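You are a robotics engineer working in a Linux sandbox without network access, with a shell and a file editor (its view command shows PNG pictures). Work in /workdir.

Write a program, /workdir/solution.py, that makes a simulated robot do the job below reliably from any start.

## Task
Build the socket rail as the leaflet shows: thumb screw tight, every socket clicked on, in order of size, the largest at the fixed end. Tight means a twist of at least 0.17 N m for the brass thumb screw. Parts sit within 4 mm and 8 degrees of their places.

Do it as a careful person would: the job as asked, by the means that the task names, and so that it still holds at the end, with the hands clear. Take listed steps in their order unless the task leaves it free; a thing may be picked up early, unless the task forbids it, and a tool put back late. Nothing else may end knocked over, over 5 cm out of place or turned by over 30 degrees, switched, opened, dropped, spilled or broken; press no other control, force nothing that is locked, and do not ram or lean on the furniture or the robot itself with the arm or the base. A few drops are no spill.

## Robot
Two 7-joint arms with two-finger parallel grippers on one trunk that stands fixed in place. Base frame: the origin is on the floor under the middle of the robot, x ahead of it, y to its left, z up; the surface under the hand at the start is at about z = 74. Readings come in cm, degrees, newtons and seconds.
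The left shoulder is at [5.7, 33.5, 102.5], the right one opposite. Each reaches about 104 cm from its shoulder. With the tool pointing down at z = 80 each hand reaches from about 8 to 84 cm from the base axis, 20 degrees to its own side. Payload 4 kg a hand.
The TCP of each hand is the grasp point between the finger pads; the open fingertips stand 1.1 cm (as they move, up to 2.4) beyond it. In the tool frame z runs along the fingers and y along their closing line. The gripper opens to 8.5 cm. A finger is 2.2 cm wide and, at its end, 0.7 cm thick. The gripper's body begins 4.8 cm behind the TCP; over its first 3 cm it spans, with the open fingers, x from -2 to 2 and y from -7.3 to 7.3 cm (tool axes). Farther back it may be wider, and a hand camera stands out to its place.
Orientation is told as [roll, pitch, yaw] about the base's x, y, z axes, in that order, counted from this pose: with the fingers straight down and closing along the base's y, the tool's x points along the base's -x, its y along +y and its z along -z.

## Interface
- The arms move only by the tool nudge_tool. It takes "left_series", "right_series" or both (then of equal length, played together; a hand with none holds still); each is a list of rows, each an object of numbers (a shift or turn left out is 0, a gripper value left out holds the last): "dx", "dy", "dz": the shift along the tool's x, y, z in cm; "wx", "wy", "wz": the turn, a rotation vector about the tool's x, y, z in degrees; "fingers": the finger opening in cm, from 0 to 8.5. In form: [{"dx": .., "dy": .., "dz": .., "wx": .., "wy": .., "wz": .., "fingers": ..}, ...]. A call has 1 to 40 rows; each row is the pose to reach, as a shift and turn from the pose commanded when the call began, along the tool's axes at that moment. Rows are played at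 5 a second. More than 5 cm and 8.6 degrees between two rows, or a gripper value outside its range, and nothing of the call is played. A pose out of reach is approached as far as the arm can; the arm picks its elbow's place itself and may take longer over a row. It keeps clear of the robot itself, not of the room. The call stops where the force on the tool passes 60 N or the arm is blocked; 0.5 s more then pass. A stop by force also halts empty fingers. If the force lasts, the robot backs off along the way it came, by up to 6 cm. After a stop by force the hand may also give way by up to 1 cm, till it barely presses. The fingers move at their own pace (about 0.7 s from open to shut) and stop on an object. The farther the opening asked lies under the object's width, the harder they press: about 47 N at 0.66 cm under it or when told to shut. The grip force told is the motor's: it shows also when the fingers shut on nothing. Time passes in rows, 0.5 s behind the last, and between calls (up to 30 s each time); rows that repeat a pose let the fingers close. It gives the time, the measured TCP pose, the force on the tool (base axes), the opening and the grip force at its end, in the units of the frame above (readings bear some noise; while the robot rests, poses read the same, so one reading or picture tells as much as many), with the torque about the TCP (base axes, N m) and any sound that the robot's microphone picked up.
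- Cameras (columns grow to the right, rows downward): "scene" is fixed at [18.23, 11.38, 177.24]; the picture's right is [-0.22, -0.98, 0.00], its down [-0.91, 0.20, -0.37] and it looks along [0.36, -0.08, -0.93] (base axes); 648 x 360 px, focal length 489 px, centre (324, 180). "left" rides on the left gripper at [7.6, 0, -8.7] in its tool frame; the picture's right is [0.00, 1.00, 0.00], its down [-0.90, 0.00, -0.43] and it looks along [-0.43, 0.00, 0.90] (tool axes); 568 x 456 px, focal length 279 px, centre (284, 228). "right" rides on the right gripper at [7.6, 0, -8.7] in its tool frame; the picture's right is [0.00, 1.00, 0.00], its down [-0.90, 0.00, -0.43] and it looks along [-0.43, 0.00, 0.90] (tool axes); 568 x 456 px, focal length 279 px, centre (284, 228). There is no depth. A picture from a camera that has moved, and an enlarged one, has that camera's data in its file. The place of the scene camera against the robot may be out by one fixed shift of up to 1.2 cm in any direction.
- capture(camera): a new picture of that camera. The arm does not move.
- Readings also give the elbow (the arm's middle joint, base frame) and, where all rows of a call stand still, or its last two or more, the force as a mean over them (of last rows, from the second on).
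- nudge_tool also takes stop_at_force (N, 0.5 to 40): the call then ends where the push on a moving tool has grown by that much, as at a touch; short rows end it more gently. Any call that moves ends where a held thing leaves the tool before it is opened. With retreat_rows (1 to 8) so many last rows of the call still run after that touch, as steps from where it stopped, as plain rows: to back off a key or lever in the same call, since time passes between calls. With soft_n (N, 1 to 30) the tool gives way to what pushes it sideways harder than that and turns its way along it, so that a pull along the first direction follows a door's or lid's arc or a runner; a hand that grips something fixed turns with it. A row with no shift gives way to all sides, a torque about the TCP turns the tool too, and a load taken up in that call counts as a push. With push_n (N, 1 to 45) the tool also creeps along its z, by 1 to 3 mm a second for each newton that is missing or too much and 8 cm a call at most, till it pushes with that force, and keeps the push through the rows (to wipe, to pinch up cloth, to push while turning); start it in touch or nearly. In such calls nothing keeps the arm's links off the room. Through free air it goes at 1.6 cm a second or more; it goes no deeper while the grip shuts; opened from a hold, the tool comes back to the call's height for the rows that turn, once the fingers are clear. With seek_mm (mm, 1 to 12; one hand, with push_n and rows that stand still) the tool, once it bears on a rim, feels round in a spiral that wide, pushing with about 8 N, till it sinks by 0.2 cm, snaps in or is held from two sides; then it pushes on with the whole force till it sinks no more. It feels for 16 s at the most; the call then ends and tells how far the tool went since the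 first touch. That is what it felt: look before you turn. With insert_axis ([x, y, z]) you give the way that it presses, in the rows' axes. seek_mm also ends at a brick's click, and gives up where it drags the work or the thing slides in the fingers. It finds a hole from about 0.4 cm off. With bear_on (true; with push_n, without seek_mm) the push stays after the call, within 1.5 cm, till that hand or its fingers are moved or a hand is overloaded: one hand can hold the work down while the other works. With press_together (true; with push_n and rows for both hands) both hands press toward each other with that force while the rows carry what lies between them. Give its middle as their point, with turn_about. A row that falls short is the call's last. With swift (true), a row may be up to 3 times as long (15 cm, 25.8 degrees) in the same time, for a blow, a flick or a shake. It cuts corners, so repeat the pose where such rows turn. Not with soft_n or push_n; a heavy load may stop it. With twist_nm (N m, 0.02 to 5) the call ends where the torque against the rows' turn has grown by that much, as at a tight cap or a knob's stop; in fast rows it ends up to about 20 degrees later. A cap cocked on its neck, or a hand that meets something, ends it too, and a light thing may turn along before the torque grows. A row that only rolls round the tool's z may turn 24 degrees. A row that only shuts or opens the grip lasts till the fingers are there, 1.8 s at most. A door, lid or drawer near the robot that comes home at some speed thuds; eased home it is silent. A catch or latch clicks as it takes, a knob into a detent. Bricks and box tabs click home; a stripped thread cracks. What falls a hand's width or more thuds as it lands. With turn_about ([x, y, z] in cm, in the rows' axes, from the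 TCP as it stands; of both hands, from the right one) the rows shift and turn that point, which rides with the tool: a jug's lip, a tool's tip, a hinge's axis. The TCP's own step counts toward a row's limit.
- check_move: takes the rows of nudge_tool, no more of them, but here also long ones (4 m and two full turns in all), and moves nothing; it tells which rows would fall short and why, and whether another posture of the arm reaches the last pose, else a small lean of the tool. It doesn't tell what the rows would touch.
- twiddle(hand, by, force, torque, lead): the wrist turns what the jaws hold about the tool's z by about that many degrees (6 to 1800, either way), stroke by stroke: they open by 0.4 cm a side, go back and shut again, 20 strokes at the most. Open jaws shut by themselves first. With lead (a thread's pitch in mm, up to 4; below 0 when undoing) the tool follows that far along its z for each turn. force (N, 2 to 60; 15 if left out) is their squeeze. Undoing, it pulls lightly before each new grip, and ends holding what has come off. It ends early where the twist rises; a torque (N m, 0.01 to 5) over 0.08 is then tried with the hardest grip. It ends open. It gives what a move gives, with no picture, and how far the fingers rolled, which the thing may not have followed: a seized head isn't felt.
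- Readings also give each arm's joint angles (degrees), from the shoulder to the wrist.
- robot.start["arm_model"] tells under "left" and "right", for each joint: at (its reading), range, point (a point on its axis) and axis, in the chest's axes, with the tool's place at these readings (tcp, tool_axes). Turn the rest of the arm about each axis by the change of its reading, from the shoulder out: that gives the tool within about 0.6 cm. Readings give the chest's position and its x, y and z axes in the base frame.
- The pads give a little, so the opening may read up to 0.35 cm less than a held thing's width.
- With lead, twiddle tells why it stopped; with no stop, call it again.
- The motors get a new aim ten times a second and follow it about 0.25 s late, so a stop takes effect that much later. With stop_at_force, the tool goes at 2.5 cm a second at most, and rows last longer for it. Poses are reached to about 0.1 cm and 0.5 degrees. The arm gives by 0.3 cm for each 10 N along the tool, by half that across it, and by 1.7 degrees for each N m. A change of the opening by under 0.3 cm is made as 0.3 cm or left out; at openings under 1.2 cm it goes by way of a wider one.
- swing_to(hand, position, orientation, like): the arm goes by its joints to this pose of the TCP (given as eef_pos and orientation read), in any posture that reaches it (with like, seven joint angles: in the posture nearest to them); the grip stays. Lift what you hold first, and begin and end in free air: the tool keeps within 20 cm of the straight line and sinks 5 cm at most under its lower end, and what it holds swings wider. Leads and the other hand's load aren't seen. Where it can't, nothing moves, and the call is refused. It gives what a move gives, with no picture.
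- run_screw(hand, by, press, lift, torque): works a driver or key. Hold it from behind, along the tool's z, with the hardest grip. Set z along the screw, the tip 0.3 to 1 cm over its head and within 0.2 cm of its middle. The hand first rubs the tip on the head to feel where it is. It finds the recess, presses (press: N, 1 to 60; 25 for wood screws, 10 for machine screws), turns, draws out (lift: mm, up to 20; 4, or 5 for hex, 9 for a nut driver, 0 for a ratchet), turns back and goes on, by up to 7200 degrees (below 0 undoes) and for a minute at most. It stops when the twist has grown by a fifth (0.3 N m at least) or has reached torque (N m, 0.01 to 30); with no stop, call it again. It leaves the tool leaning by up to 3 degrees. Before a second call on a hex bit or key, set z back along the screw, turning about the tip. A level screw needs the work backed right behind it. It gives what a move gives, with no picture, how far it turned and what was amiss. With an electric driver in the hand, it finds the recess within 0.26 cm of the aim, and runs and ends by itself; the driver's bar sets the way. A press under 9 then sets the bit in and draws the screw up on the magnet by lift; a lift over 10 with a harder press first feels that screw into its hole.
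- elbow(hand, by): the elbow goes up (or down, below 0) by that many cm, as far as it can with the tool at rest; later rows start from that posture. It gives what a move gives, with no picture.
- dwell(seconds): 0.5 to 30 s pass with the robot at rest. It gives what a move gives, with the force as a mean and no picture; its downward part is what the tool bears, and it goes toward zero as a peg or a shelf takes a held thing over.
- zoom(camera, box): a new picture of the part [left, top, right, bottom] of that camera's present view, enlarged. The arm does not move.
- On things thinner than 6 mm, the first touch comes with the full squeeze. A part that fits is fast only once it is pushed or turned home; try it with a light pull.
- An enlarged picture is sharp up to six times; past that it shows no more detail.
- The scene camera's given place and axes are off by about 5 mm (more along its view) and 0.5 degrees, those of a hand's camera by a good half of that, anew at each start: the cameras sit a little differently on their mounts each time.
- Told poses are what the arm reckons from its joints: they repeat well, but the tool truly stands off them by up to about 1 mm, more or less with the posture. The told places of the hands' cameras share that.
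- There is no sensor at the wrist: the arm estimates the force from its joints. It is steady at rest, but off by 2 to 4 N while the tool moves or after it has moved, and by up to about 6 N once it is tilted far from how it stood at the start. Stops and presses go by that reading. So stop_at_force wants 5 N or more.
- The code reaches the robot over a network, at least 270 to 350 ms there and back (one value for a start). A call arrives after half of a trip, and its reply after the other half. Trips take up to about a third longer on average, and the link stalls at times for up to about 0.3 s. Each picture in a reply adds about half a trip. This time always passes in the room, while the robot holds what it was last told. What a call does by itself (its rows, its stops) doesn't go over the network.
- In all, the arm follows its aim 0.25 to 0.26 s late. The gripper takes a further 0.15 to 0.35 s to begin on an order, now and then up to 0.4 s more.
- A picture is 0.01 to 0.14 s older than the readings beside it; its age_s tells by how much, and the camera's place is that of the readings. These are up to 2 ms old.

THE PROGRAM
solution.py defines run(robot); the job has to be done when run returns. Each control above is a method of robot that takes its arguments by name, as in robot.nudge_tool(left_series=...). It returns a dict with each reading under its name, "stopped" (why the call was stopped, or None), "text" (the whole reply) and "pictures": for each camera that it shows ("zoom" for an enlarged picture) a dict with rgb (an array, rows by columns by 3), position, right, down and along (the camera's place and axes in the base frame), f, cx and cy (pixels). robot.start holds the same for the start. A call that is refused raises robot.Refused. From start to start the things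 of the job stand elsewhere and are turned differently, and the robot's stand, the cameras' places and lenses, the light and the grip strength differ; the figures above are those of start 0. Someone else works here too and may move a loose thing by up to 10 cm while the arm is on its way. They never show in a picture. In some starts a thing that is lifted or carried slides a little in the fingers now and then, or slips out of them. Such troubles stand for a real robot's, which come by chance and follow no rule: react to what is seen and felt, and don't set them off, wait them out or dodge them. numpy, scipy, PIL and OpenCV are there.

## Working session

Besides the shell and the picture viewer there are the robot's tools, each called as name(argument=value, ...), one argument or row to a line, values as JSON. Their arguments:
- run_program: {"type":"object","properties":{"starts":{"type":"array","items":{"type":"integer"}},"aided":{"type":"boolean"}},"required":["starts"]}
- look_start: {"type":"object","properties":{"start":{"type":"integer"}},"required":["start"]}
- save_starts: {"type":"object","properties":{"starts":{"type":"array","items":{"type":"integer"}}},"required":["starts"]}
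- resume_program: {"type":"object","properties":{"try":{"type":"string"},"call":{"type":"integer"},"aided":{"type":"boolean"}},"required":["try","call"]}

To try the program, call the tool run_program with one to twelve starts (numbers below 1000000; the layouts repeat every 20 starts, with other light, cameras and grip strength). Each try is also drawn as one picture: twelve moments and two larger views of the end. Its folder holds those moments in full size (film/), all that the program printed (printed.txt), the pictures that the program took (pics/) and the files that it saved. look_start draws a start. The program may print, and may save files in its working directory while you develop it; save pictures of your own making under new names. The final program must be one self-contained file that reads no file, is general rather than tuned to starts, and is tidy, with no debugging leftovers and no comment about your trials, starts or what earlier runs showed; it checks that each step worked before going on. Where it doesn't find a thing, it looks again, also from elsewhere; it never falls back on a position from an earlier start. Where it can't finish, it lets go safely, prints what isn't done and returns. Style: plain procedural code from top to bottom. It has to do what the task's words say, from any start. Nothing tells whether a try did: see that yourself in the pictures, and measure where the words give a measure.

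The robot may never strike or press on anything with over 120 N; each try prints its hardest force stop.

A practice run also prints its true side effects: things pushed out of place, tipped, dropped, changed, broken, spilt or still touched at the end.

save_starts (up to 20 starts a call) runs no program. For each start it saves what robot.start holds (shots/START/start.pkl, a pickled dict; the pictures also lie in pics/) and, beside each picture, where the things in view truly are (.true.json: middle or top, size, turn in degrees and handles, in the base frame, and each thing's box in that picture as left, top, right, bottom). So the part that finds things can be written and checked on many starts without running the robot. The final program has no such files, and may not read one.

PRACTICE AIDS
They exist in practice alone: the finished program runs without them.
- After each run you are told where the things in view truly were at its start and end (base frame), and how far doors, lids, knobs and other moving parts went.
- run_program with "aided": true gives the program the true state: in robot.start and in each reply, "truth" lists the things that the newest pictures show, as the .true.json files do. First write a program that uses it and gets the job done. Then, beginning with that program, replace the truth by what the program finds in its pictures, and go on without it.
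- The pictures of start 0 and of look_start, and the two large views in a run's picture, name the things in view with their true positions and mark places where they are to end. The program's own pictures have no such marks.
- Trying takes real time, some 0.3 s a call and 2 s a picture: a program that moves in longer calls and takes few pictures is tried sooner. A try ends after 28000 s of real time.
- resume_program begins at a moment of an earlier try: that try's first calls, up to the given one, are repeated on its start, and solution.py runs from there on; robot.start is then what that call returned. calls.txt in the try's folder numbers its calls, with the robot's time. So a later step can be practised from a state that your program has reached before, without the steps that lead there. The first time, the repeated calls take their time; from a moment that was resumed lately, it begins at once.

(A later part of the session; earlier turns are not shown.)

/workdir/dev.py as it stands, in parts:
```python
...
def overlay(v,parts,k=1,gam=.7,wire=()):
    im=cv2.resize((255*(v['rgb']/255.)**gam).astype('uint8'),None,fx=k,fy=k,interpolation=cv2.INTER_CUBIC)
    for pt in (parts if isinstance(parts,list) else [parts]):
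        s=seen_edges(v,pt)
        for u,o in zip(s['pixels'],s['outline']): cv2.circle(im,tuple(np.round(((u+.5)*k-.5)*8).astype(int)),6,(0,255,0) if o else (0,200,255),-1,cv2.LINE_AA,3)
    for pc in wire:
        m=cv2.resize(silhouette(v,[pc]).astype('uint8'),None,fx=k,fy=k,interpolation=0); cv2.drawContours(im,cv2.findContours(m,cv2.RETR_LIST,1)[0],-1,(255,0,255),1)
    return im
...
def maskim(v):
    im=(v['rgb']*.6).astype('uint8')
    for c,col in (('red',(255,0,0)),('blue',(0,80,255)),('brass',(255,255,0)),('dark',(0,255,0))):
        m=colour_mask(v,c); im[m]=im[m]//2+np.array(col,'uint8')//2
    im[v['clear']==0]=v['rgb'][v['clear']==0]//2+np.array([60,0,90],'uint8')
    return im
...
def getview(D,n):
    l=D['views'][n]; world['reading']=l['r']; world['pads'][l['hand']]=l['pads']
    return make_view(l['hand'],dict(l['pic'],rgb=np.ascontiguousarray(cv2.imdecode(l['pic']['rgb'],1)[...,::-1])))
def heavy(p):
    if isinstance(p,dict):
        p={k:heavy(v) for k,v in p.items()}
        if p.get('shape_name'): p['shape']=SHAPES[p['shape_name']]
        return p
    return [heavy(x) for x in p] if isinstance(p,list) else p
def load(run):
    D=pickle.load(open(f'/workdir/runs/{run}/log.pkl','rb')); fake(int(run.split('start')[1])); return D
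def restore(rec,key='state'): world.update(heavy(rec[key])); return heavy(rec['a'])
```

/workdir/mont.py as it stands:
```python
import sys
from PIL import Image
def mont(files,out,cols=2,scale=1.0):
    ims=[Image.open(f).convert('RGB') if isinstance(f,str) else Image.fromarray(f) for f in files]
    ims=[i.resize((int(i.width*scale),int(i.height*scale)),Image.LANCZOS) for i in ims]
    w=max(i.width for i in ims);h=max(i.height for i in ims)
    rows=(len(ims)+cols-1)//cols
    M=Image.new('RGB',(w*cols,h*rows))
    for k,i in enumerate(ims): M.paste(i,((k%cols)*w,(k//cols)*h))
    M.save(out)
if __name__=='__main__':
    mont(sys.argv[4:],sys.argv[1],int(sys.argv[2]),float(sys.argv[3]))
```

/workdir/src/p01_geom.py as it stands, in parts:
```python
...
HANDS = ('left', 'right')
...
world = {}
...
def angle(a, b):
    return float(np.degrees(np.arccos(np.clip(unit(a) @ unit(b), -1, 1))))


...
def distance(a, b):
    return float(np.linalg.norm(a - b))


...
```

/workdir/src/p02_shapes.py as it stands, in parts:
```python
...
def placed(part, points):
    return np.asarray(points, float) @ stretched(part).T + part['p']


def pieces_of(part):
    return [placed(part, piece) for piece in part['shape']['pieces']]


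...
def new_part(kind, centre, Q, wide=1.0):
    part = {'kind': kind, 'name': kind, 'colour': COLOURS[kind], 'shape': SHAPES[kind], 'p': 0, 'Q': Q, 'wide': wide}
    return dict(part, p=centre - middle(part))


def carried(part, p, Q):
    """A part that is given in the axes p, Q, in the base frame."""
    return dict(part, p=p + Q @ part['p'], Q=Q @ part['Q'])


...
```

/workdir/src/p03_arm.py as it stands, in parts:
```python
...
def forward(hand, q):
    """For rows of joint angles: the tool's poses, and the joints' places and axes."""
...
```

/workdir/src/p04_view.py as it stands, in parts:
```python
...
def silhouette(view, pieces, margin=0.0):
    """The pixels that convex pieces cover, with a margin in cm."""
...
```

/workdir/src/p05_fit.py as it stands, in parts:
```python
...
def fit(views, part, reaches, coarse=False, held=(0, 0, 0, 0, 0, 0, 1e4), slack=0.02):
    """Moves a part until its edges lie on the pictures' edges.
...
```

```bash
cd /workdir && cat > t22.py <<'E'
exec(open('dev.py').read())
rows=[]
for run in ('013_start0','013_start1'):
    D=load(run)
    for v in D['views']:
        h=v['hand']; q=np.array(v['r'][h+'_joint angles']); p,Q,pl,_=forward(h,q)
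        rows.append((q[0]*(1 if h=='left' else -1),h,q,pl[0,3],pl[0,5],p[0]))
    for r in D['notes']:
        for h in HANDS:
            q=np.array(r['state']['reading'][h+'_joint angles']); p,Q,pl,_=forward(h,q)
            rows.append((q[0]*(1 if h=='left' else -1),h,q,pl[0,3],pl[0,5],p[0]))
seen=set()
for key in (lambda r:-r[0], lambda r:r[4][0], lambda r:-abs(r[2][5])):
  n=0
  for r in sorted(rows,key=key):
    k=tuple((r[2]/6).round())
    if k in seen: continue
    seen.add(k); print(r[1],r[2].round(),'el',r[3].round(),'wr',r[4].round(),'tcp',r[5].round()); n+=1
    if n>9: break
  print()
q=np.array([63,52,0,106,49,73,-161.]); print(forward('left',q)[2][0,[3,5]])
print(world['arms']['left']['range'], world['arms']['right']['range'])
E
python3 t22.py; grep -B1 "push_n': 10" runs/013_start[01]/trace.txt | grep "push_n': 8" | cut -c1-120
```

```text
left [ 53.  22.  -1. 122.  38.  44.  13.] el [ 16.  21. 142.] wr [ 26.   6. 116.] tcp [36. 14. 88.]
left [ 49.  38.   0. 116.  42.  45.  36.] el [ 24.  14. 135.] wr [ 32.   3. 107.] tcp [40. 16. 80.]
left [ 49.  30.  36. 115. -76.  22. -25.] el [ 21.  17. 139.] wr [ 42.  18. 115.] tcp [56.  9. 89.]
left [ 48.  38.  -0. 116.  42.  45.  36.] el [ 24.  14. 135.] wr [ 32.   3. 107.] tcp [40. 16. 80.]
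left [ 48.  34.  -1. 115.  39.  49.  40.] el [ 22.  16. 137.] wr [ 32.   3. 110.] tcp [40. 16. 83.]
left [ 47.  30.  -3. 113.  37.  54.  44.] el [ 21.  18. 139.] wr [ 32.   3. 114.] tcp [40. 16. 87.]
left [ 46.  30.  -3. 113.  37.  54.  43.] el [ 21.  18. 139.] wr [ 32.   3. 114.] tcp [40. 16. 87.]
left [45. 69.  1. 23. 30. 96. -3.] el [ 34.   5. 117.] wr [ 56. -17. 116.] tcp [64. -3. 90.]
right [-45.  45.   0. 106. -53.  59. -33.] el [ 27. -54. 132.] wr [ 38. -65. 105.] tcp [ 48. -46.  83.]
left [41. 45.  0. 73. -0. 63. 49.] el [ 29.  14. 132.] wr [ 49.  -5. 118.] tcp [49. -5. 87.]

left [ 40.  10.  -0. 138.  44.  20. 100.] el [ 12.  29. 144.] wr [ 24.  18. 117.] tcp [35. 18. 88.]
right [-11.  27. -62. 138. 102.  31.  -6.] el [ 24. -37. 140.] wr [ 25. -18. 115.] tcp [ 40. -11.  89.]
left [ -6. -12.   2. 122.   0.  70.  52.] el [ -3.  33. 144.] wr [ 27.  36. 133.] tcp [ 27.  36. 102.]
left [-10. -12.  -1. 121.  -0.  70.  54.] el [ -2.  32. 144.] wr [ 27.  36. 133.] tcp [ 27.  36. 102.]
left [ 10.   9.   0. 140. -44.  17.  -6.] el [ 13.  32. 144.] wr [ 28.  29. 117.] tcp [37. 21. 88.]
left [  8.  10.  -2. 140. -43.  17.  -7.] el [ 13.  33. 144.] wr [ 29.  29. 117.] tcp [37. 21. 88.]
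right [ 31.   2. -11. 102.   1.  76.  48.] el [  8. -33. 145.] wr [ 30. -12. 137.] tcp [ 30. -12. 106.]
right [ 25.   7.   0. 130.   0.  42. 110.] el [ 11. -31. 144.] wr [ 30. -22. 121.] tcp [ 30. -22.  90.]
left [-25.  57.  -1. 140.  21. -75.   8.] el [ 38.  48. 125.] wr [30. 44. 95.] tcp [57. 43. 80.]
left [-25.  51.  -1. 141.  22. -70.   6.] el [ 35.  47. 129.] wr [30. 44. 98.] tcp [57. 44. 83.]

left [ 34.  75.   1.  14.  27. 109. -17.] el [ 40.  11. 114.] wr [ 66.  -7. 115.] tcp [66.  9. 88.]
left [ 32.  73.   2.  24.  17. 107.  40.] el [ 40.  12. 115.] wr [ 66.  -5. 111.] tcp [61. 10. 85.]
right [  4.  65.  -0.  31.  14. 105.  81.] el [ 44. -31. 120.] wr [ 75. -27. 117.] tcp [ 65. -36.  89.]
left [-15.  64.   0.  32.  -6. 104. -15.] el [ 42.  43. 121.] wr [ 73.  51. 117.] tcp [63. 46. 88.]
left [ 27.  67.   2.  16.  -1. 104.   3.] el [ 41.  16. 119.] wr [ 68.   1. 122.] tcp [65.  3. 91.]
left [ 32.  74.   2.  27.  17. 103.  39.] el [ 40.  12. 114.] wr [ 66.  -5. 108.] tcp [61. 10. 82.]
right [  3.  63.  -0.  27.   4. 102.  83.] el [ 44. -32. 121.] wr [ 75. -29. 121.] tcp [ 69. -31.  91.]
left [ -3.  75.  -3.  40. -46. 101. 127.] el [ 47.  36. 114.] wr [ 75.  36. 101.] tcp [62. 12. 85.]
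left [-11.  63.  -0.  36. -15. 101.   5.] el [ 43.  41. 122.] wr [ 73.  46. 117.] tcp [65. 36. 89.]
right [ 24.  47.  -1.  33.   1. 101.  66.] el [ 34. -21. 131.] wr [ 62.  -8. 137.] tcp [ 62.  -8. 106.]

[[ 21.53   3.71 128.39]
 [ 26.3   -7.06  99.24]]
[[-175.  175.]
 [-126.  126.]
 [-175.  175.]
 [   2.  145.]
 [-175.  175.]
 [-117.  117.]
 [-175.  175.]] [[-175.  175.]
 [-126.  126.]
 [-175.  175.]
 [   2.  145.]
 [-175.  175.]
 [-117.  117.]
 [-175.  175.]]
runs/013_start0/trace.txt-  #723 nudge l {'push_n': 8} [54.27 19.09 82.69] [ 0.   0.6 92. ] F [0.2 1.4 4.9] Mz -0.18 w 3
runs/013_start0/trace.txt-  #769 nudge l {'push_n': 8} [54.29 15.23 82.59] [ 0.   0.8 97.7] F [-1.8  1.7  3.9] Mz -0.06 
runs/013_start0/trace.txt-  #890 nudge l {'push_n': 8} [54.22 11.35 82.61] [ 0.  -1.8 56. ] F [-1.  -0.4  6.8] Mz -0.1 w
runs/013_start0/trace.txt-  #925 nudge l {'push_n': 8} [54.29  7.65 82.74] [-0.4  0.3 74. ] F [-2.1  1.9  6. ] Mz -0.01 
runs/013_start0/trace.txt-  #1138 nudge l {'push_n': 8} [54.21  3.6  82.73] [-0.1 -2.5 73.6] F [-2.   2.6  6.3] Mz 0.04 
runs/013_start0/trace.txt-  #1176 nudge l {'push_n': 8} [54.27  0.01 82.8 ] [-0.1  0.5 73.7] F [-0.6  1.5  6.1] Mz -0.02
runs/013_start0/trace.txt-  #1240 nudge l {'push_n': 8} [54.34 -4.03 82.53] [ -0.2  -2.4 103.9] F [2.5 0.7 4.7] Mz -0.05
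runs/013_start1/trace.txt-  #680 nudge l {'push_n': 8} [54.14 14.17 82.83] [ 0.   0.8 68. ] F [-0.4  1.1  6.3] Mz 0.18 w
runs/013_start1/trace.txt-  #720 nudge l {'push_n': 8} [54.26 10.17 82.68] [-0.1 -2.5 74.1] F [-1.   0.7  5.7] Mz 0.02 w
runs/013_start1/trace.txt-  #833 nudge l {'push_n': 8} [54.28  6.33 82.74] [ -0.6  -2.7 109.9] F [-2.  -0.8  7.5] Mz 0.0
runs/013_start1/trace.txt-  #913 nudge l {'push_n': 8} [54.17  2.69 82.83] [ 0.   0.5 68. ] F [-0.9 -1.3  5. ] Mz 0.12 w
runs/013_start1/trace.txt-  #986 nudge l {'push_n': 8} [54.29 -1.16 82.82] [-0.4  0.3 67.7] F [-3.6  2.8  6.3] Mz 0.05 w
runs/013_start1/trace.txt-  #1069 nudge l {'push_n': 8} [54.24 -4.94 82.85] [-0.2 -0.7 80.1] F [-2.4  1.1  7.3] Mz 0.0 w
```

View /workdir/runs/013_start0/film.png

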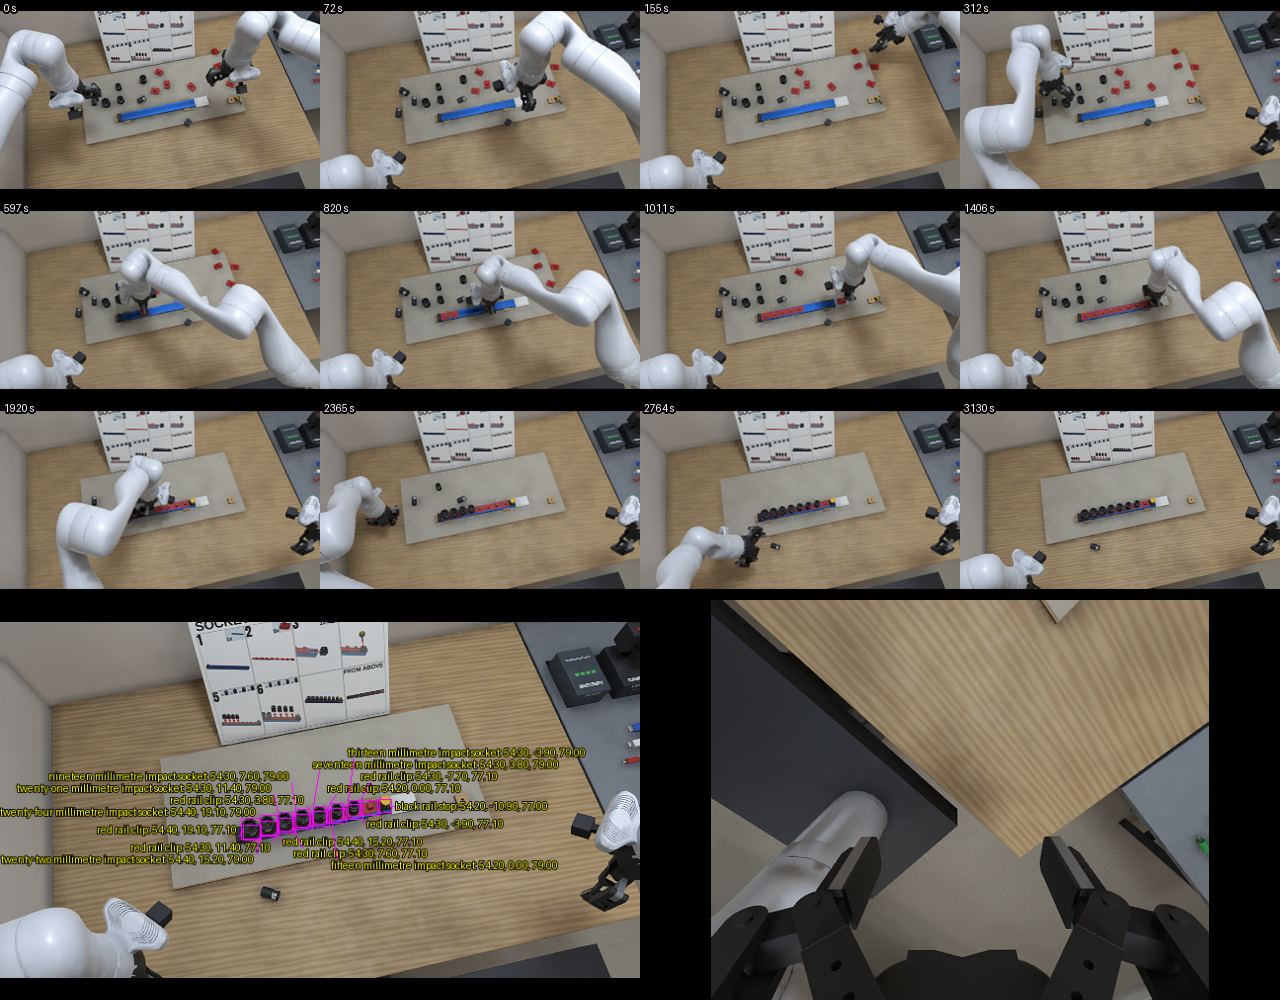

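```bash
cd /workdir && grep -h "= held" runs/013_start[01]/trace.txt | cut -c1-200; cat > t23.py <<'E'
exec(open('dev.py').read())
ims=[]
for run in ('013_start0','013_start1'):
    D=load(run)
    for r in D['notes']:
        if r['f']=='refit_held' and 'socket' in r['state']['held']['name']:
            restore(r); v=getview(D,r['v0']); p,Q=v['tool']
            a=heavy(r['after'])['held']
            if angle(a['Q'][:,2],-Z)>2 or len(ims)==0:
                ims.append(overlay(v,carried(a,p,Q),1,.5)); ims.append(overlay(v,carried(world['held'],p,Q),1,.5))
im=np.vstack([np.hstack(ims[i:i+2]) for i in range(0,min(6,len(ims)),2)])
cv2.imwrite('o.png',im[...,::-1]); print(im.shape)
E
python3 t23.py
```

```text
  = held <screw [-0.01 -0.    2.09] t149 m0.86/0.76 right w2.43 o3.7 c1.6> [ 1.84 -0.    5.18] axis [-0.51 -0.   -0.86] was [ 1.85 -0.    5.19] [-0.5  -0.   -0.87]
   = held <socket 24 [-0.11 -0.    2.79] t179 m0.85/0.24 left w3.45 o4.8 c-0.3> [-0.12 -0.    4.69] axis [ 0.01 -0.   -1.  ] was [-0.11  0.    4.75] [-0.  0. -1.]
   = held <socket 22 [-0.02 -0.    2.77] t179 m0.86/0.24 left w3.21 o4.5 c-0.3> [-0.05 -0.    4.67] axis [ 0.02 -0.   -1.  ] was [-0.01  0.    4.8 ] [-0.  0. -1.]
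   = held <socket 21 [ 0.01 -0.    2.94] t178 m0.80/0.41 left w3.09 o4.4 c-0.3> [ 0.08 -0.    4.84] axis [-0.04 -0.   -1.  ] was [0.03 0.   4.81] [-0.  0. -1.]
   = held <socket 19 [ 0.04 -0.01  2.77] t180 m0.75/0.33 left w2.88 o4.2 c-0.3> [ 0.03 -0.    4.67] axis [ 0.01 -0.   -1.  ] was [0.02 0.   4.74] [-0. -0. -1.]
   = held <socket 17 [-0.12 -0.02  2.98] t177 m0.77/0.40 left w2.67 o4.0 c-0.3> [-0.03 -0.02  4.88] axis [-0.04 -0.   -1.  ] was [-0.05 -0.    4.84] [-0.  0. -1.]
   = held <socket 15 [-0.03  0.    2.81] t180 m0.88/0.41 left w2.49 o3.8 c-0.3> [-0.04 -0.    4.71] axis [ 0.01  0.   -1.  ] was [-0.08  0.    4.85] [-0. -0. -1.]
   = held <socket 13 [-0.05 -0.01  2.95] t177 m0.71/0.46 left w2.37 o3.7 c-0.3> [ 0.04 -0.02  4.85] axis [-0.04  0.   -1.  ] was [ 0.06 -0.    4.79] [ 0.  0. -1.]
  = held <screw [-0.17 -0.    1.86] t135 m0.73/0.53 right w2.43 o3.7 c1.3> [-2.73  0.    4.4 ] axis [ 0.71 -0.   -0.71] was [-2.6  -0.    4.22] [ 0.71  0.   -0.71]
   = held <socket 24 [-0.05 -0.    2.84] t179 m0.78/0.24 left w3.48 o4.8 c-0.3> [-0.07 -0.    4.74] axis [ 0.01 -0.   -1.  ] was [-0.04 -0.    4.81] [-0. -0. -1.]
   = held <socket 22 [-0.04  0.    2.78] t178 m0.79/0.40 left w3.19 o4.5 c-0.3> [0.04 0.   4.68] axis [-0.04  0.   -1.  ] was [-0.    0.    4.67] [-0. -0. -1.]
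   = held <socket 21 [ 0.01 -0.    2.94] t178 m0.71/0.43 left w3.08 o4.4 c-0.3> [ 0.09 -0.    4.84] axis [-0.04 -0.   -1.  ] was [ 0.07 -0.    4.84] [-0.  0. -1.]
   = held <socket 19 [-0.11  0.    2.86] t179 m0.78/0.37 left w2.89 o4.2 c-0.3> [-0.13  0.    4.76] axis [ 0.01 -0.   -1.  ] was [-0.1   0.    4.86] [-0.  0. -1.]
   = held <socket 17 [-0.09 -0.    2.8 ] t180 m0.84/0.38 left w2.64 o4.0 c-0.3> [-0.1 -0.   4.7] axis [ 0. -0. -1.] was [-0.09  0.    4.81] [-0.  0. -1.]
   = held <socket 15 [ 0.01 -0.    2.86] t179 m0.79/0.39 left w2.49 o3.8 c-0.3> [ 0.04 -0.    4.76] axis [-0.01 -0.   -1.  ] was [ 0.02 -0.    4.81] [-0.  0. -1.]
(1368, 1136, 3)
```

View /workdir/o.png

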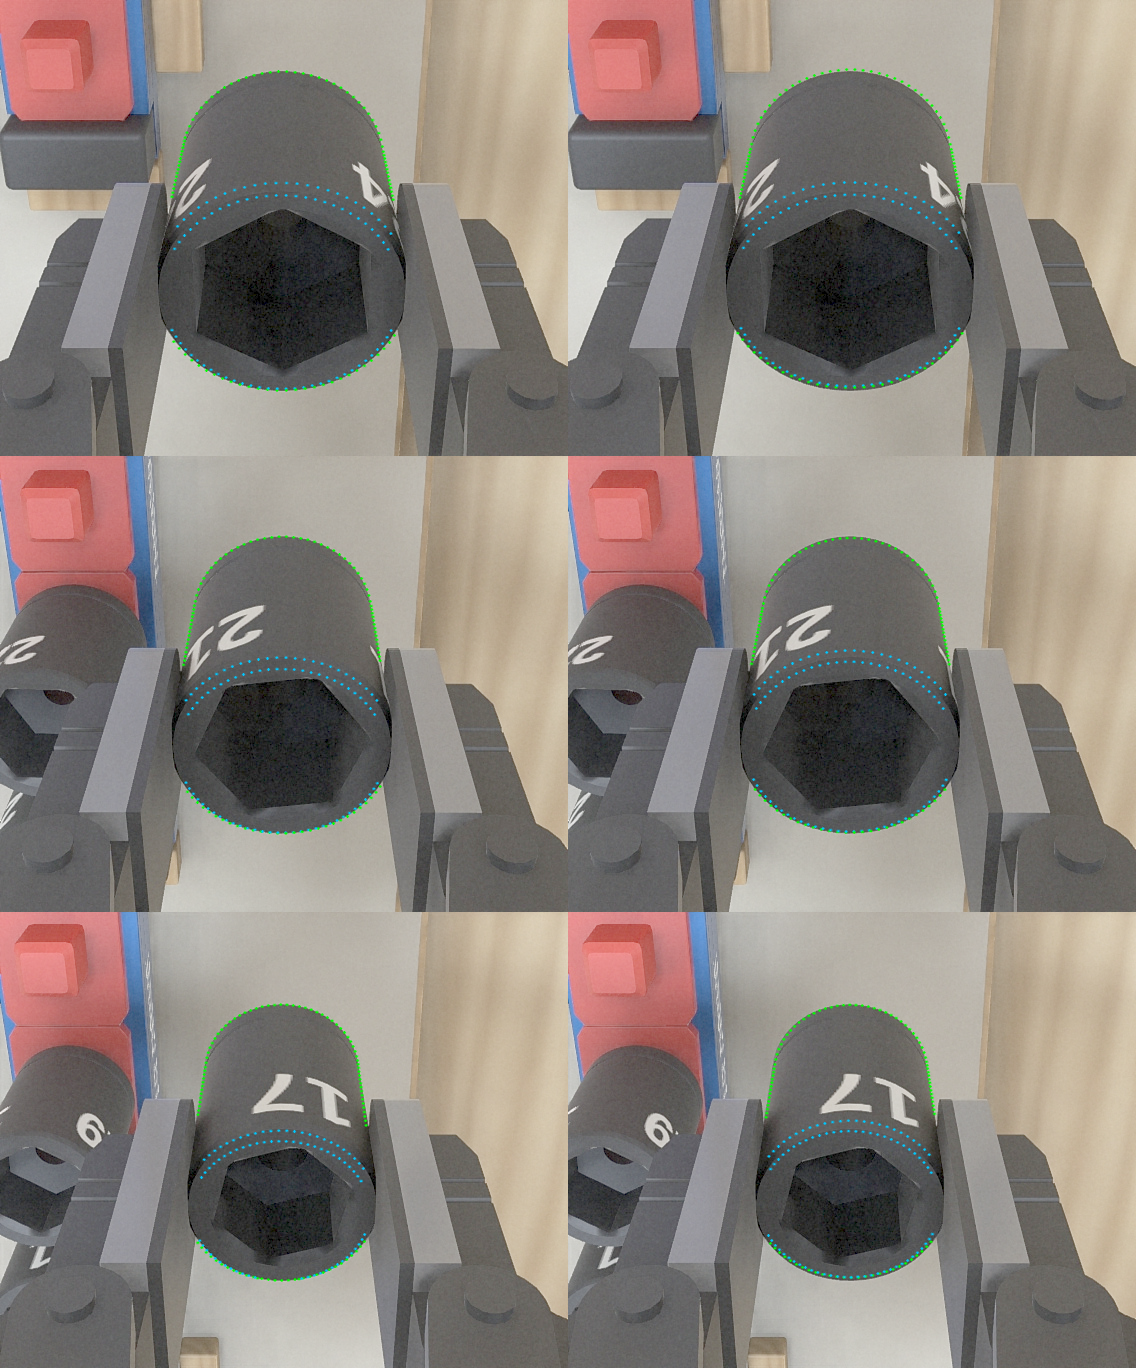

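```bash
cd /workdir && cat > t24.py <<'E'
exec(open('dev.py').read())
ims=[]
for run in ('013_start1',):
    D=load(run)
    for r in D['notes']:
        if r['f']=='confirm' and r['a'][1]['kind'] in('socket','screw','stop'):
            a=restore(r); v=getview(D,r['v0'])
            ims.append(cv2.resize(np.hstack([overlay(v,a[1],1,.5),maskim(v)]),None,fx=.6,fy=.6,interpolation=cv2.INTER_AREA))
im=np.vstack([np.hstack(ims[i:i+2]) for i in range(0,8,2)])
cv2.imwrite('o.png',im[...,::-1]); print(im.shape)
E
python3 t24.py; grep -A3 "> confirm" runs/013_start[01]/trace.txt | grep "= " | cut -c1-150
```

```text
(1096, 1364, 3)
runs/013_start0/trace.txt-   = <clip [54.28 19.24 77.17] t0 m0.72/0.56 right w1.23 o2.5 c-0.3> [ 0.07  0.04 -0.  ]
runs/013_start0/trace.txt-   = <clip [54.25 15.44 77.17] t0 m0.62/0.55 right w1.23 o2.5 c-0.3> [ 0.04  0.01 -0.  ]
runs/013_start0/trace.txt-   = <clip [54.28 11.68 77.17] t0 m0.69/0.59 right w1.23 o2.5 c-0.3> [ 0.06  0.03 -0.  ]
runs/013_start0/trace.txt-   = <clip [54.21  7.85 77.17] t0 m0.67/0.56 right w1.23 o2.5 c-0.2> [-0.01  0.01 -0.  ]
runs/013_start0/trace.txt-   = <clip [54.26  4.07 77.17] t0 m0.70/0.58 right w1.23 o2.5 c-0.2> [ 0.04  0.01 -0.  ]
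runs/013_start0/trace.txt-   = <clip [54.19  0.23 77.17] t0 m0.70/0.53 right w1.23 o2.5 c-0.1> [-0.03 -0.06 -0.  ]
runs/013_start0/trace.txt-   = <clip [54.31 -3.55 77.17] t0 m0.72/0.58 right w1.23 o2.5 c0.8> [ 0.1 -0.  -0. ]
runs/013_start0/trace.txt-   = <clip [54.26 -7.37 77.17] t0 m0.71/0.53 right w1.23 o2.5 c0.8> [ 0.05 -0.01 -0.  ]
runs/013_start0/trace.txt-   = <stop [ 54.24 -10.91  77.02] t0 m0.75/0.64 right w2.40 o3.7 c-0.3> [ 0.02 -0.09  0.  ]
runs/013_start0/trace.txt-   = <screw [ 54.22 -10.85  79.12] t0 m0.64/0.60 right w2.43 o3.7 c1.6> [-0.02  0.05  0.  ]
runs/013_start0/trace.txt-   = <socket 24 [54.29 19.11 79.02] t0 m0.66/0.22 left w3.45 o4.8 c-0.3> [ 0.01 -0.05 -0.  ]
runs/013_start0/trace.txt-   = <socket 22 [54.3  15.17 79.02] t0 m0.60/0.22 left w3.21 o4.5 c-0.3> [-0.01 -0.01  0.  ]
runs/013_start0/trace.txt-   = <socket 21 [54.28 11.37 79.02] t0 m0.67/0.21 left w3.09 o4.4 c-0.3> [ 0.01 -0.04  0.  ]
runs/013_start0/trace.txt-   = <socket 19 [54.29  7.59 79.02] t0 m0.62/0.23 left w2.88 o4.2 c-0.3> [-0.01 -0.01  0.  ]
runs/013_start0/trace.txt-   = <socket 17 [54.25  3.78 79.02] t0 m0.53/0.21 left w2.67 o4.0 c-0.3> [-0.05 -0.07  0.  ]
runs/013_start0/trace.txt-   = <socket 15 [54.18 -0.04 79.02] t0 m0.56/0.23 left w2.49 o3.8 c-0.3> [-0.12 -0.01  0.  ]
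runs/013_start0/trace.txt-   = <socket 13 [54.31 -3.88 79.02] t0 m0.64/0.28 left w2.37 o3.7 c-0.3> [ 0.02 -0.03  0.  ]
runs/013_start1/trace.txt-   = <clip [54.12 14.2  77.19] t0 m0.70/0.51 right w1.23 o2.5 c-0.3> [-0.07  0.   -0.  ]
runs/013_start1/trace.txt-   = <clip [54.21 10.49 77.19] t0 m0.70/0.62 right w1.23 o2.5 c-0.2> [ 0.01 -0.01 -0.  ]
runs/013_start1/trace.txt-   = <clip [54.17  6.68 77.19] t0 m0.71/0.61 right w1.23 o2.5 c-0.2> [-0.03 -0.01 -0.  ]
runs/013_start1/trace.txt-   = <clip [54.21  2.9  77.19] t0 m0.69/0.58 right w1.23 o2.5 c0.3> [-0.   -0.03 -0.  ]
runs/013_start1/trace.txt-   = <clip [54.23 -0.92 77.19] t0 m0.70/0.62 right w1.23 o2.5 c0.3> [ 0.02  0.02 -0.  ]
runs/013_start1/trace.txt-   = <clip [54.31 -4.71 77.19] t0 m0.69/0.62 right w1.23 o2.5 c0.5> [ 0.09  0.   -0.  ]
runs/013_start1/trace.txt-   = <clip [54.32 -8.52 77.18] t0 m0.68/0.60 right w1.23 o2.5 c0.7> [ 0.09  0.01 -0.  ]
runs/013_start1/trace.txt-   = <clip [ 54.26 -12.32  77.19] t0 m0.71/0.59 right w1.23 o2.5 c0.8> [ 0.03 -0.03 -0.  ]
runs/013_start1/trace.txt-   = <stop [ 54.26 -15.85  77.04] t0 m0.74/0.66 right w2.39 o3.7 c1.5> [ 0.02 -0.08  0.  ]
runs/013_start1/trace.txt-   = <screw [ 54.23 -15.76  79.14] t0 m0.68/0.65 right w2.43 o3.7 c1.3> [-0.04  0.09  0.  ]
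runs/013_start1/trace.txt-   = <socket 24 [54.3  14.08 79.03] t0 m0.67/0.22 left w3.48 o4.8 c-0.3> [ 0.13 -0.05 -0.  ]
runs/013_start1/trace.txt-   = <socket 22 [54.29 10.23 79.03] t0 m0.47/0.17 left w3.19 o4.5 c-0.3> [ 0.01 -0.09 -0.  ]
runs/013_start1/trace.txt-   = <socket 21 [54.22  6.38 79.03] t0 m0.57/0.18 left w3.08 o4.4 c-0.3> [-0.04 -0.08 -0.  ]
runs/013_start1/trace.txt-   = <socket 19 [54.28  2.71 79.03] t0 m0.52/0.26 left w2.89 o4.2 c-0.3> [ 0.05 -0.08 -0.  ]
runs/013_start1/trace.txt-   = <socket 17 [54.31 -1.23 79.03] t0 m0.46/0.22 left w2.64 o4.0 c-0.3> [-0.07 -0.12 -0.  ]
runs/013_start1/trace.txt-   = None None
```

View /workdir/o.png

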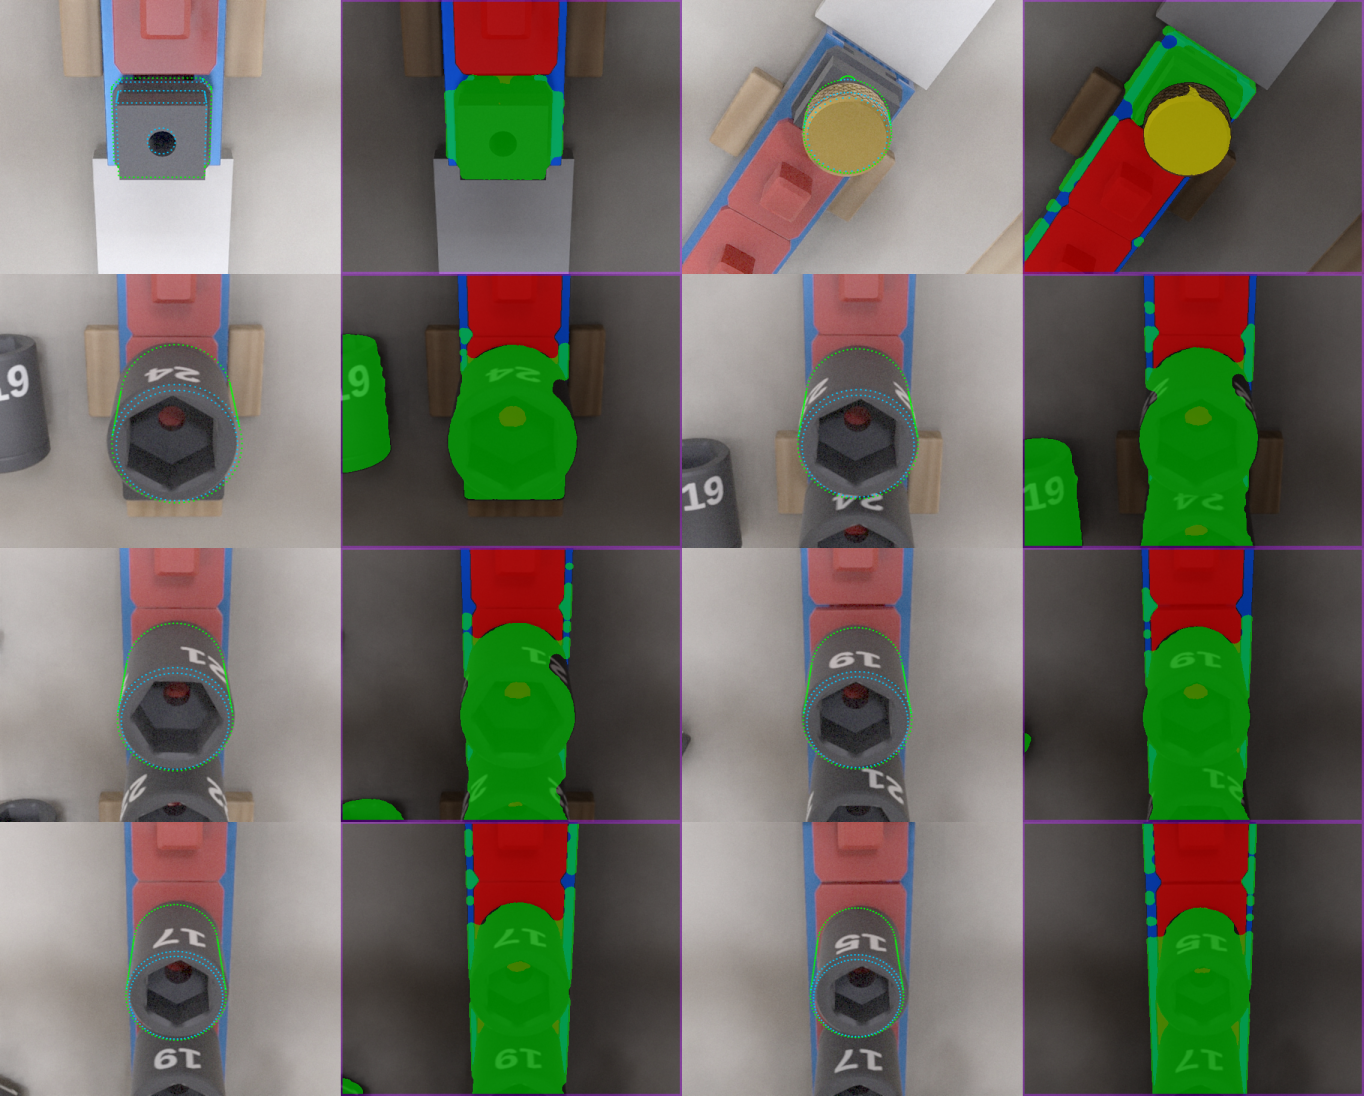

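```bash
cd /workdir && cat > t25.py <<'E'
exec(open('dev.py').read())
def rf(view,part,colour):
    held = (0.01, 0.01, 0.3, 1e3, 1e3, 0.01 if part['kind'] != 'socket' else 1e3, 1e4)
    s=fit([view], dict(part,colour=colour), [0.4, 0.3, 0.25, 0.2, 0.15, 0.1, 0.08, 0.06], held=held, slack=0.001)
    return '%.2f/%.2f'%(s['match'],distance(s['p'],part['p']))
for run in ('013_start0','013_start1'):
    D=load(run)
    for r in D['notes']:
        if r['f']=='confirm':
            a=restore(r); v=getview(D,r['v0']); pt=a[1]; al=world['rail']['Q'][:,0]
            print(pt['name'],rf(v,pt,pt['colour']),rf(v,pt,None),'| false',rf(v,dict(pt,p=pt['p']-3.8*al),pt['colour']),rf(v,dict(pt,p=pt['p']-3.8*al),None),'raised',rf(v,dict(pt,p=pt['p']+.6*Z),None))
        if r['f']=='refit' and len(r['a'])>2:
            a=restore(r); v=getview(D,r['v0']); pt=a[1]
            so=new_part('socket',placed(pt,3.1*Z),np.eye(3),world['held']['wide'])
            v['clear'] *= ~silhouette(v, [piece for other in a[2] for piece in pieces_of(other)], 0.1)
            print('    stud',rf(v,pt,'red'),rf(v,pt,None),'false socket',rf(v,so,'dark'),rf(v,so,None))
E
python3 t25.py
```

```text
clip 0.72/0.08 0.74/0.08 | false 0.10/0.15 0.42/0.19 raised 0.24/0.11
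clip 0.63/0.04 0.73/0.04 | false 0.10/0.15 0.39/0.19 raised 0.18/0.10
clip 0.69/0.07 0.65/0.06 | false 0.11/0.20 0.44/0.24 raised 0.27/0.12
clip 0.68/0.02 0.63/0.01 | false 0.10/0.21 0.43/0.27 raised 0.23/0.06
clip 0.70/0.04 0.65/0.04 | false 0.12/0.21 0.44/0.26 raised 0.26/0.05
clip 0.70/0.06 0.67/0.07 | false 0.06/0.20 0.36/0.31 raised 0.26/0.05
clip 0.72/0.10 0.69/0.10 | false 0.18/0.22 0.43/0.25 raised 0.28/0.11
clip 0.71/0.05 0.68/0.05 | false 0.09/0.22 0.35/0.28 raised 0.28/0.09
stop 0.76/0.09 0.86/0.09 | false 0.00/0.00 0.01/0.01 raised 0.35/0.20
screw 0.59/0.06 0.65/0.06 | false 0.00/0.04 0.04/0.12 raised 0.43/0.16
    stud 0.65/0.12 0.75/0.11 false socket 0.05/0.05 0.14/0.08
socket 24 0.66/0.05 0.76/0.06 | false 0.03/0.02 0.21/0.04 raised 0.34/0.15
    stud 0.66/0.15 0.76/0.16 false socket 0.05/0.02 0.19/0.03
socket 22 0.60/0.02 0.68/0.01 | false 0.02/0.03 0.12/0.08 raised 0.32/0.17
    stud 0.62/0.21 0.68/0.23 false socket 0.05/0.05 0.17/0.05
socket 21 0.64/0.04 0.76/0.03 | false 0.06/0.16 0.19/0.09 raised 0.34/0.19
    stud 0.59/0.21 0.80/0.26 false socket 0.07/0.01 0.22/0.02
socket 19 0.59/0.01 0.81/0.01 | false 0.04/0.14 0.18/0.16 raised 0.37/0.14
    stud 0.60/0.20 0.67/0.21 false socket 0.09/0.02 0.22/0.04
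socket 17 0.53/0.08 0.68/0.08 | false 0.09/0.03 0.22/0.04 raised 0.43/0.24
    stud 0.59/0.18 0.65/0.19 false socket 0.05/0.06 0.17/0.03
socket 15 0.56/0.13 0.69/0.13 | false 0.10/0.10 0.26/0.09 raised 0.41/0.23
    stud 0.64/0.23 0.75/0.22 false socket 0.05/0.09 0.17/0.05
socket 13 0.63/0.03 0.80/0.03 | false 0.15/0.04 0.33/0.04 raised 0.43/0.22
clip 0.71/0.07 0.71/0.07 | false 0.06/0.13 0.46/0.19 raised 0.31/0.08
clip 0.69/0.01 0.67/0.02 | false 0.08/0.20 0.43/0.26 raised 0.25/0.07
clip 0.71/0.04 0.69/0.04 | false 0.08/0.21 0.41/0.27 raised 0.27/0.09
clip 0.69/0.03 0.66/0.05 | false 0.08/0.21 0.42/0.28 raised 0.28/0.07
clip 0.70/0.02 0.68/0.02 | false 0.08/0.21 0.41/0.26 raised 0.29/0.11
clip 0.69/0.09 0.66/0.09 | false 0.10/0.19 0.43/0.23 raised 0.28/0.08
clip 0.67/0.09 0.66/0.09 | false 0.26/0.20 0.48/0.21 raised 0.30/0.09
clip 0.71/0.05 0.69/0.05 | false 0.09/0.21 0.34/0.27 raised 0.29/0.08
stop 0.73/0.08 0.83/0.08 | false 0.00/0.00 0.02/0.00 raised 0.36/0.20
screw 0.63/0.10 0.68/0.10 | false 0.02/0.06 0.09/0.09 raised 0.48/0.11
    stud 0.64/0.05 0.67/0.04 false socket 0.05/0.09 0.18/0.09
socket 24 0.67/0.14 0.75/0.15 | false 0.10/0.07 0.26/0.02 raised 0.33/0.21
    stud 0.59/0.17 0.65/0.18 false socket 0.07/0.03 0.16/0.05
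socket 22 0.45/0.08 0.60/0.09 | false 0.03/0.05 0.18/0.10 raised 0.36/0.13
    stud 0.58/0.18 0.79/0.24 false socket 0.11/0.08 0.16/0.04
socket 21 0.56/0.09 0.74/0.09 | false 0.10/0.12 0.21/0.12 raised 0.44/0.16
    stud 0.49/0.06 0.64/0.25 false socket 0.14/0.06 0.21/0.05
socket 19 0.53/0.09 0.71/0.09 | false 0.09/0.11 0.21/0.04 raised 0.30/0.19
    stud 0.53/0.18 0.56/0.21 false socket 0.13/0.09 0.24/0.08
socket 17 0.47/0.14 0.70/0.14 | false 0.17/0.14 0.26/0.02 raised 0.42/0.12
    stud 0.49/0.18 0.64/0.27 false socket 0.06/0.08 0.18/0.09
socket 15 0.38/0.14 0.67/0.14 | false 0.07/0.04 0.26/0.09 raised 0.42/0.19
```

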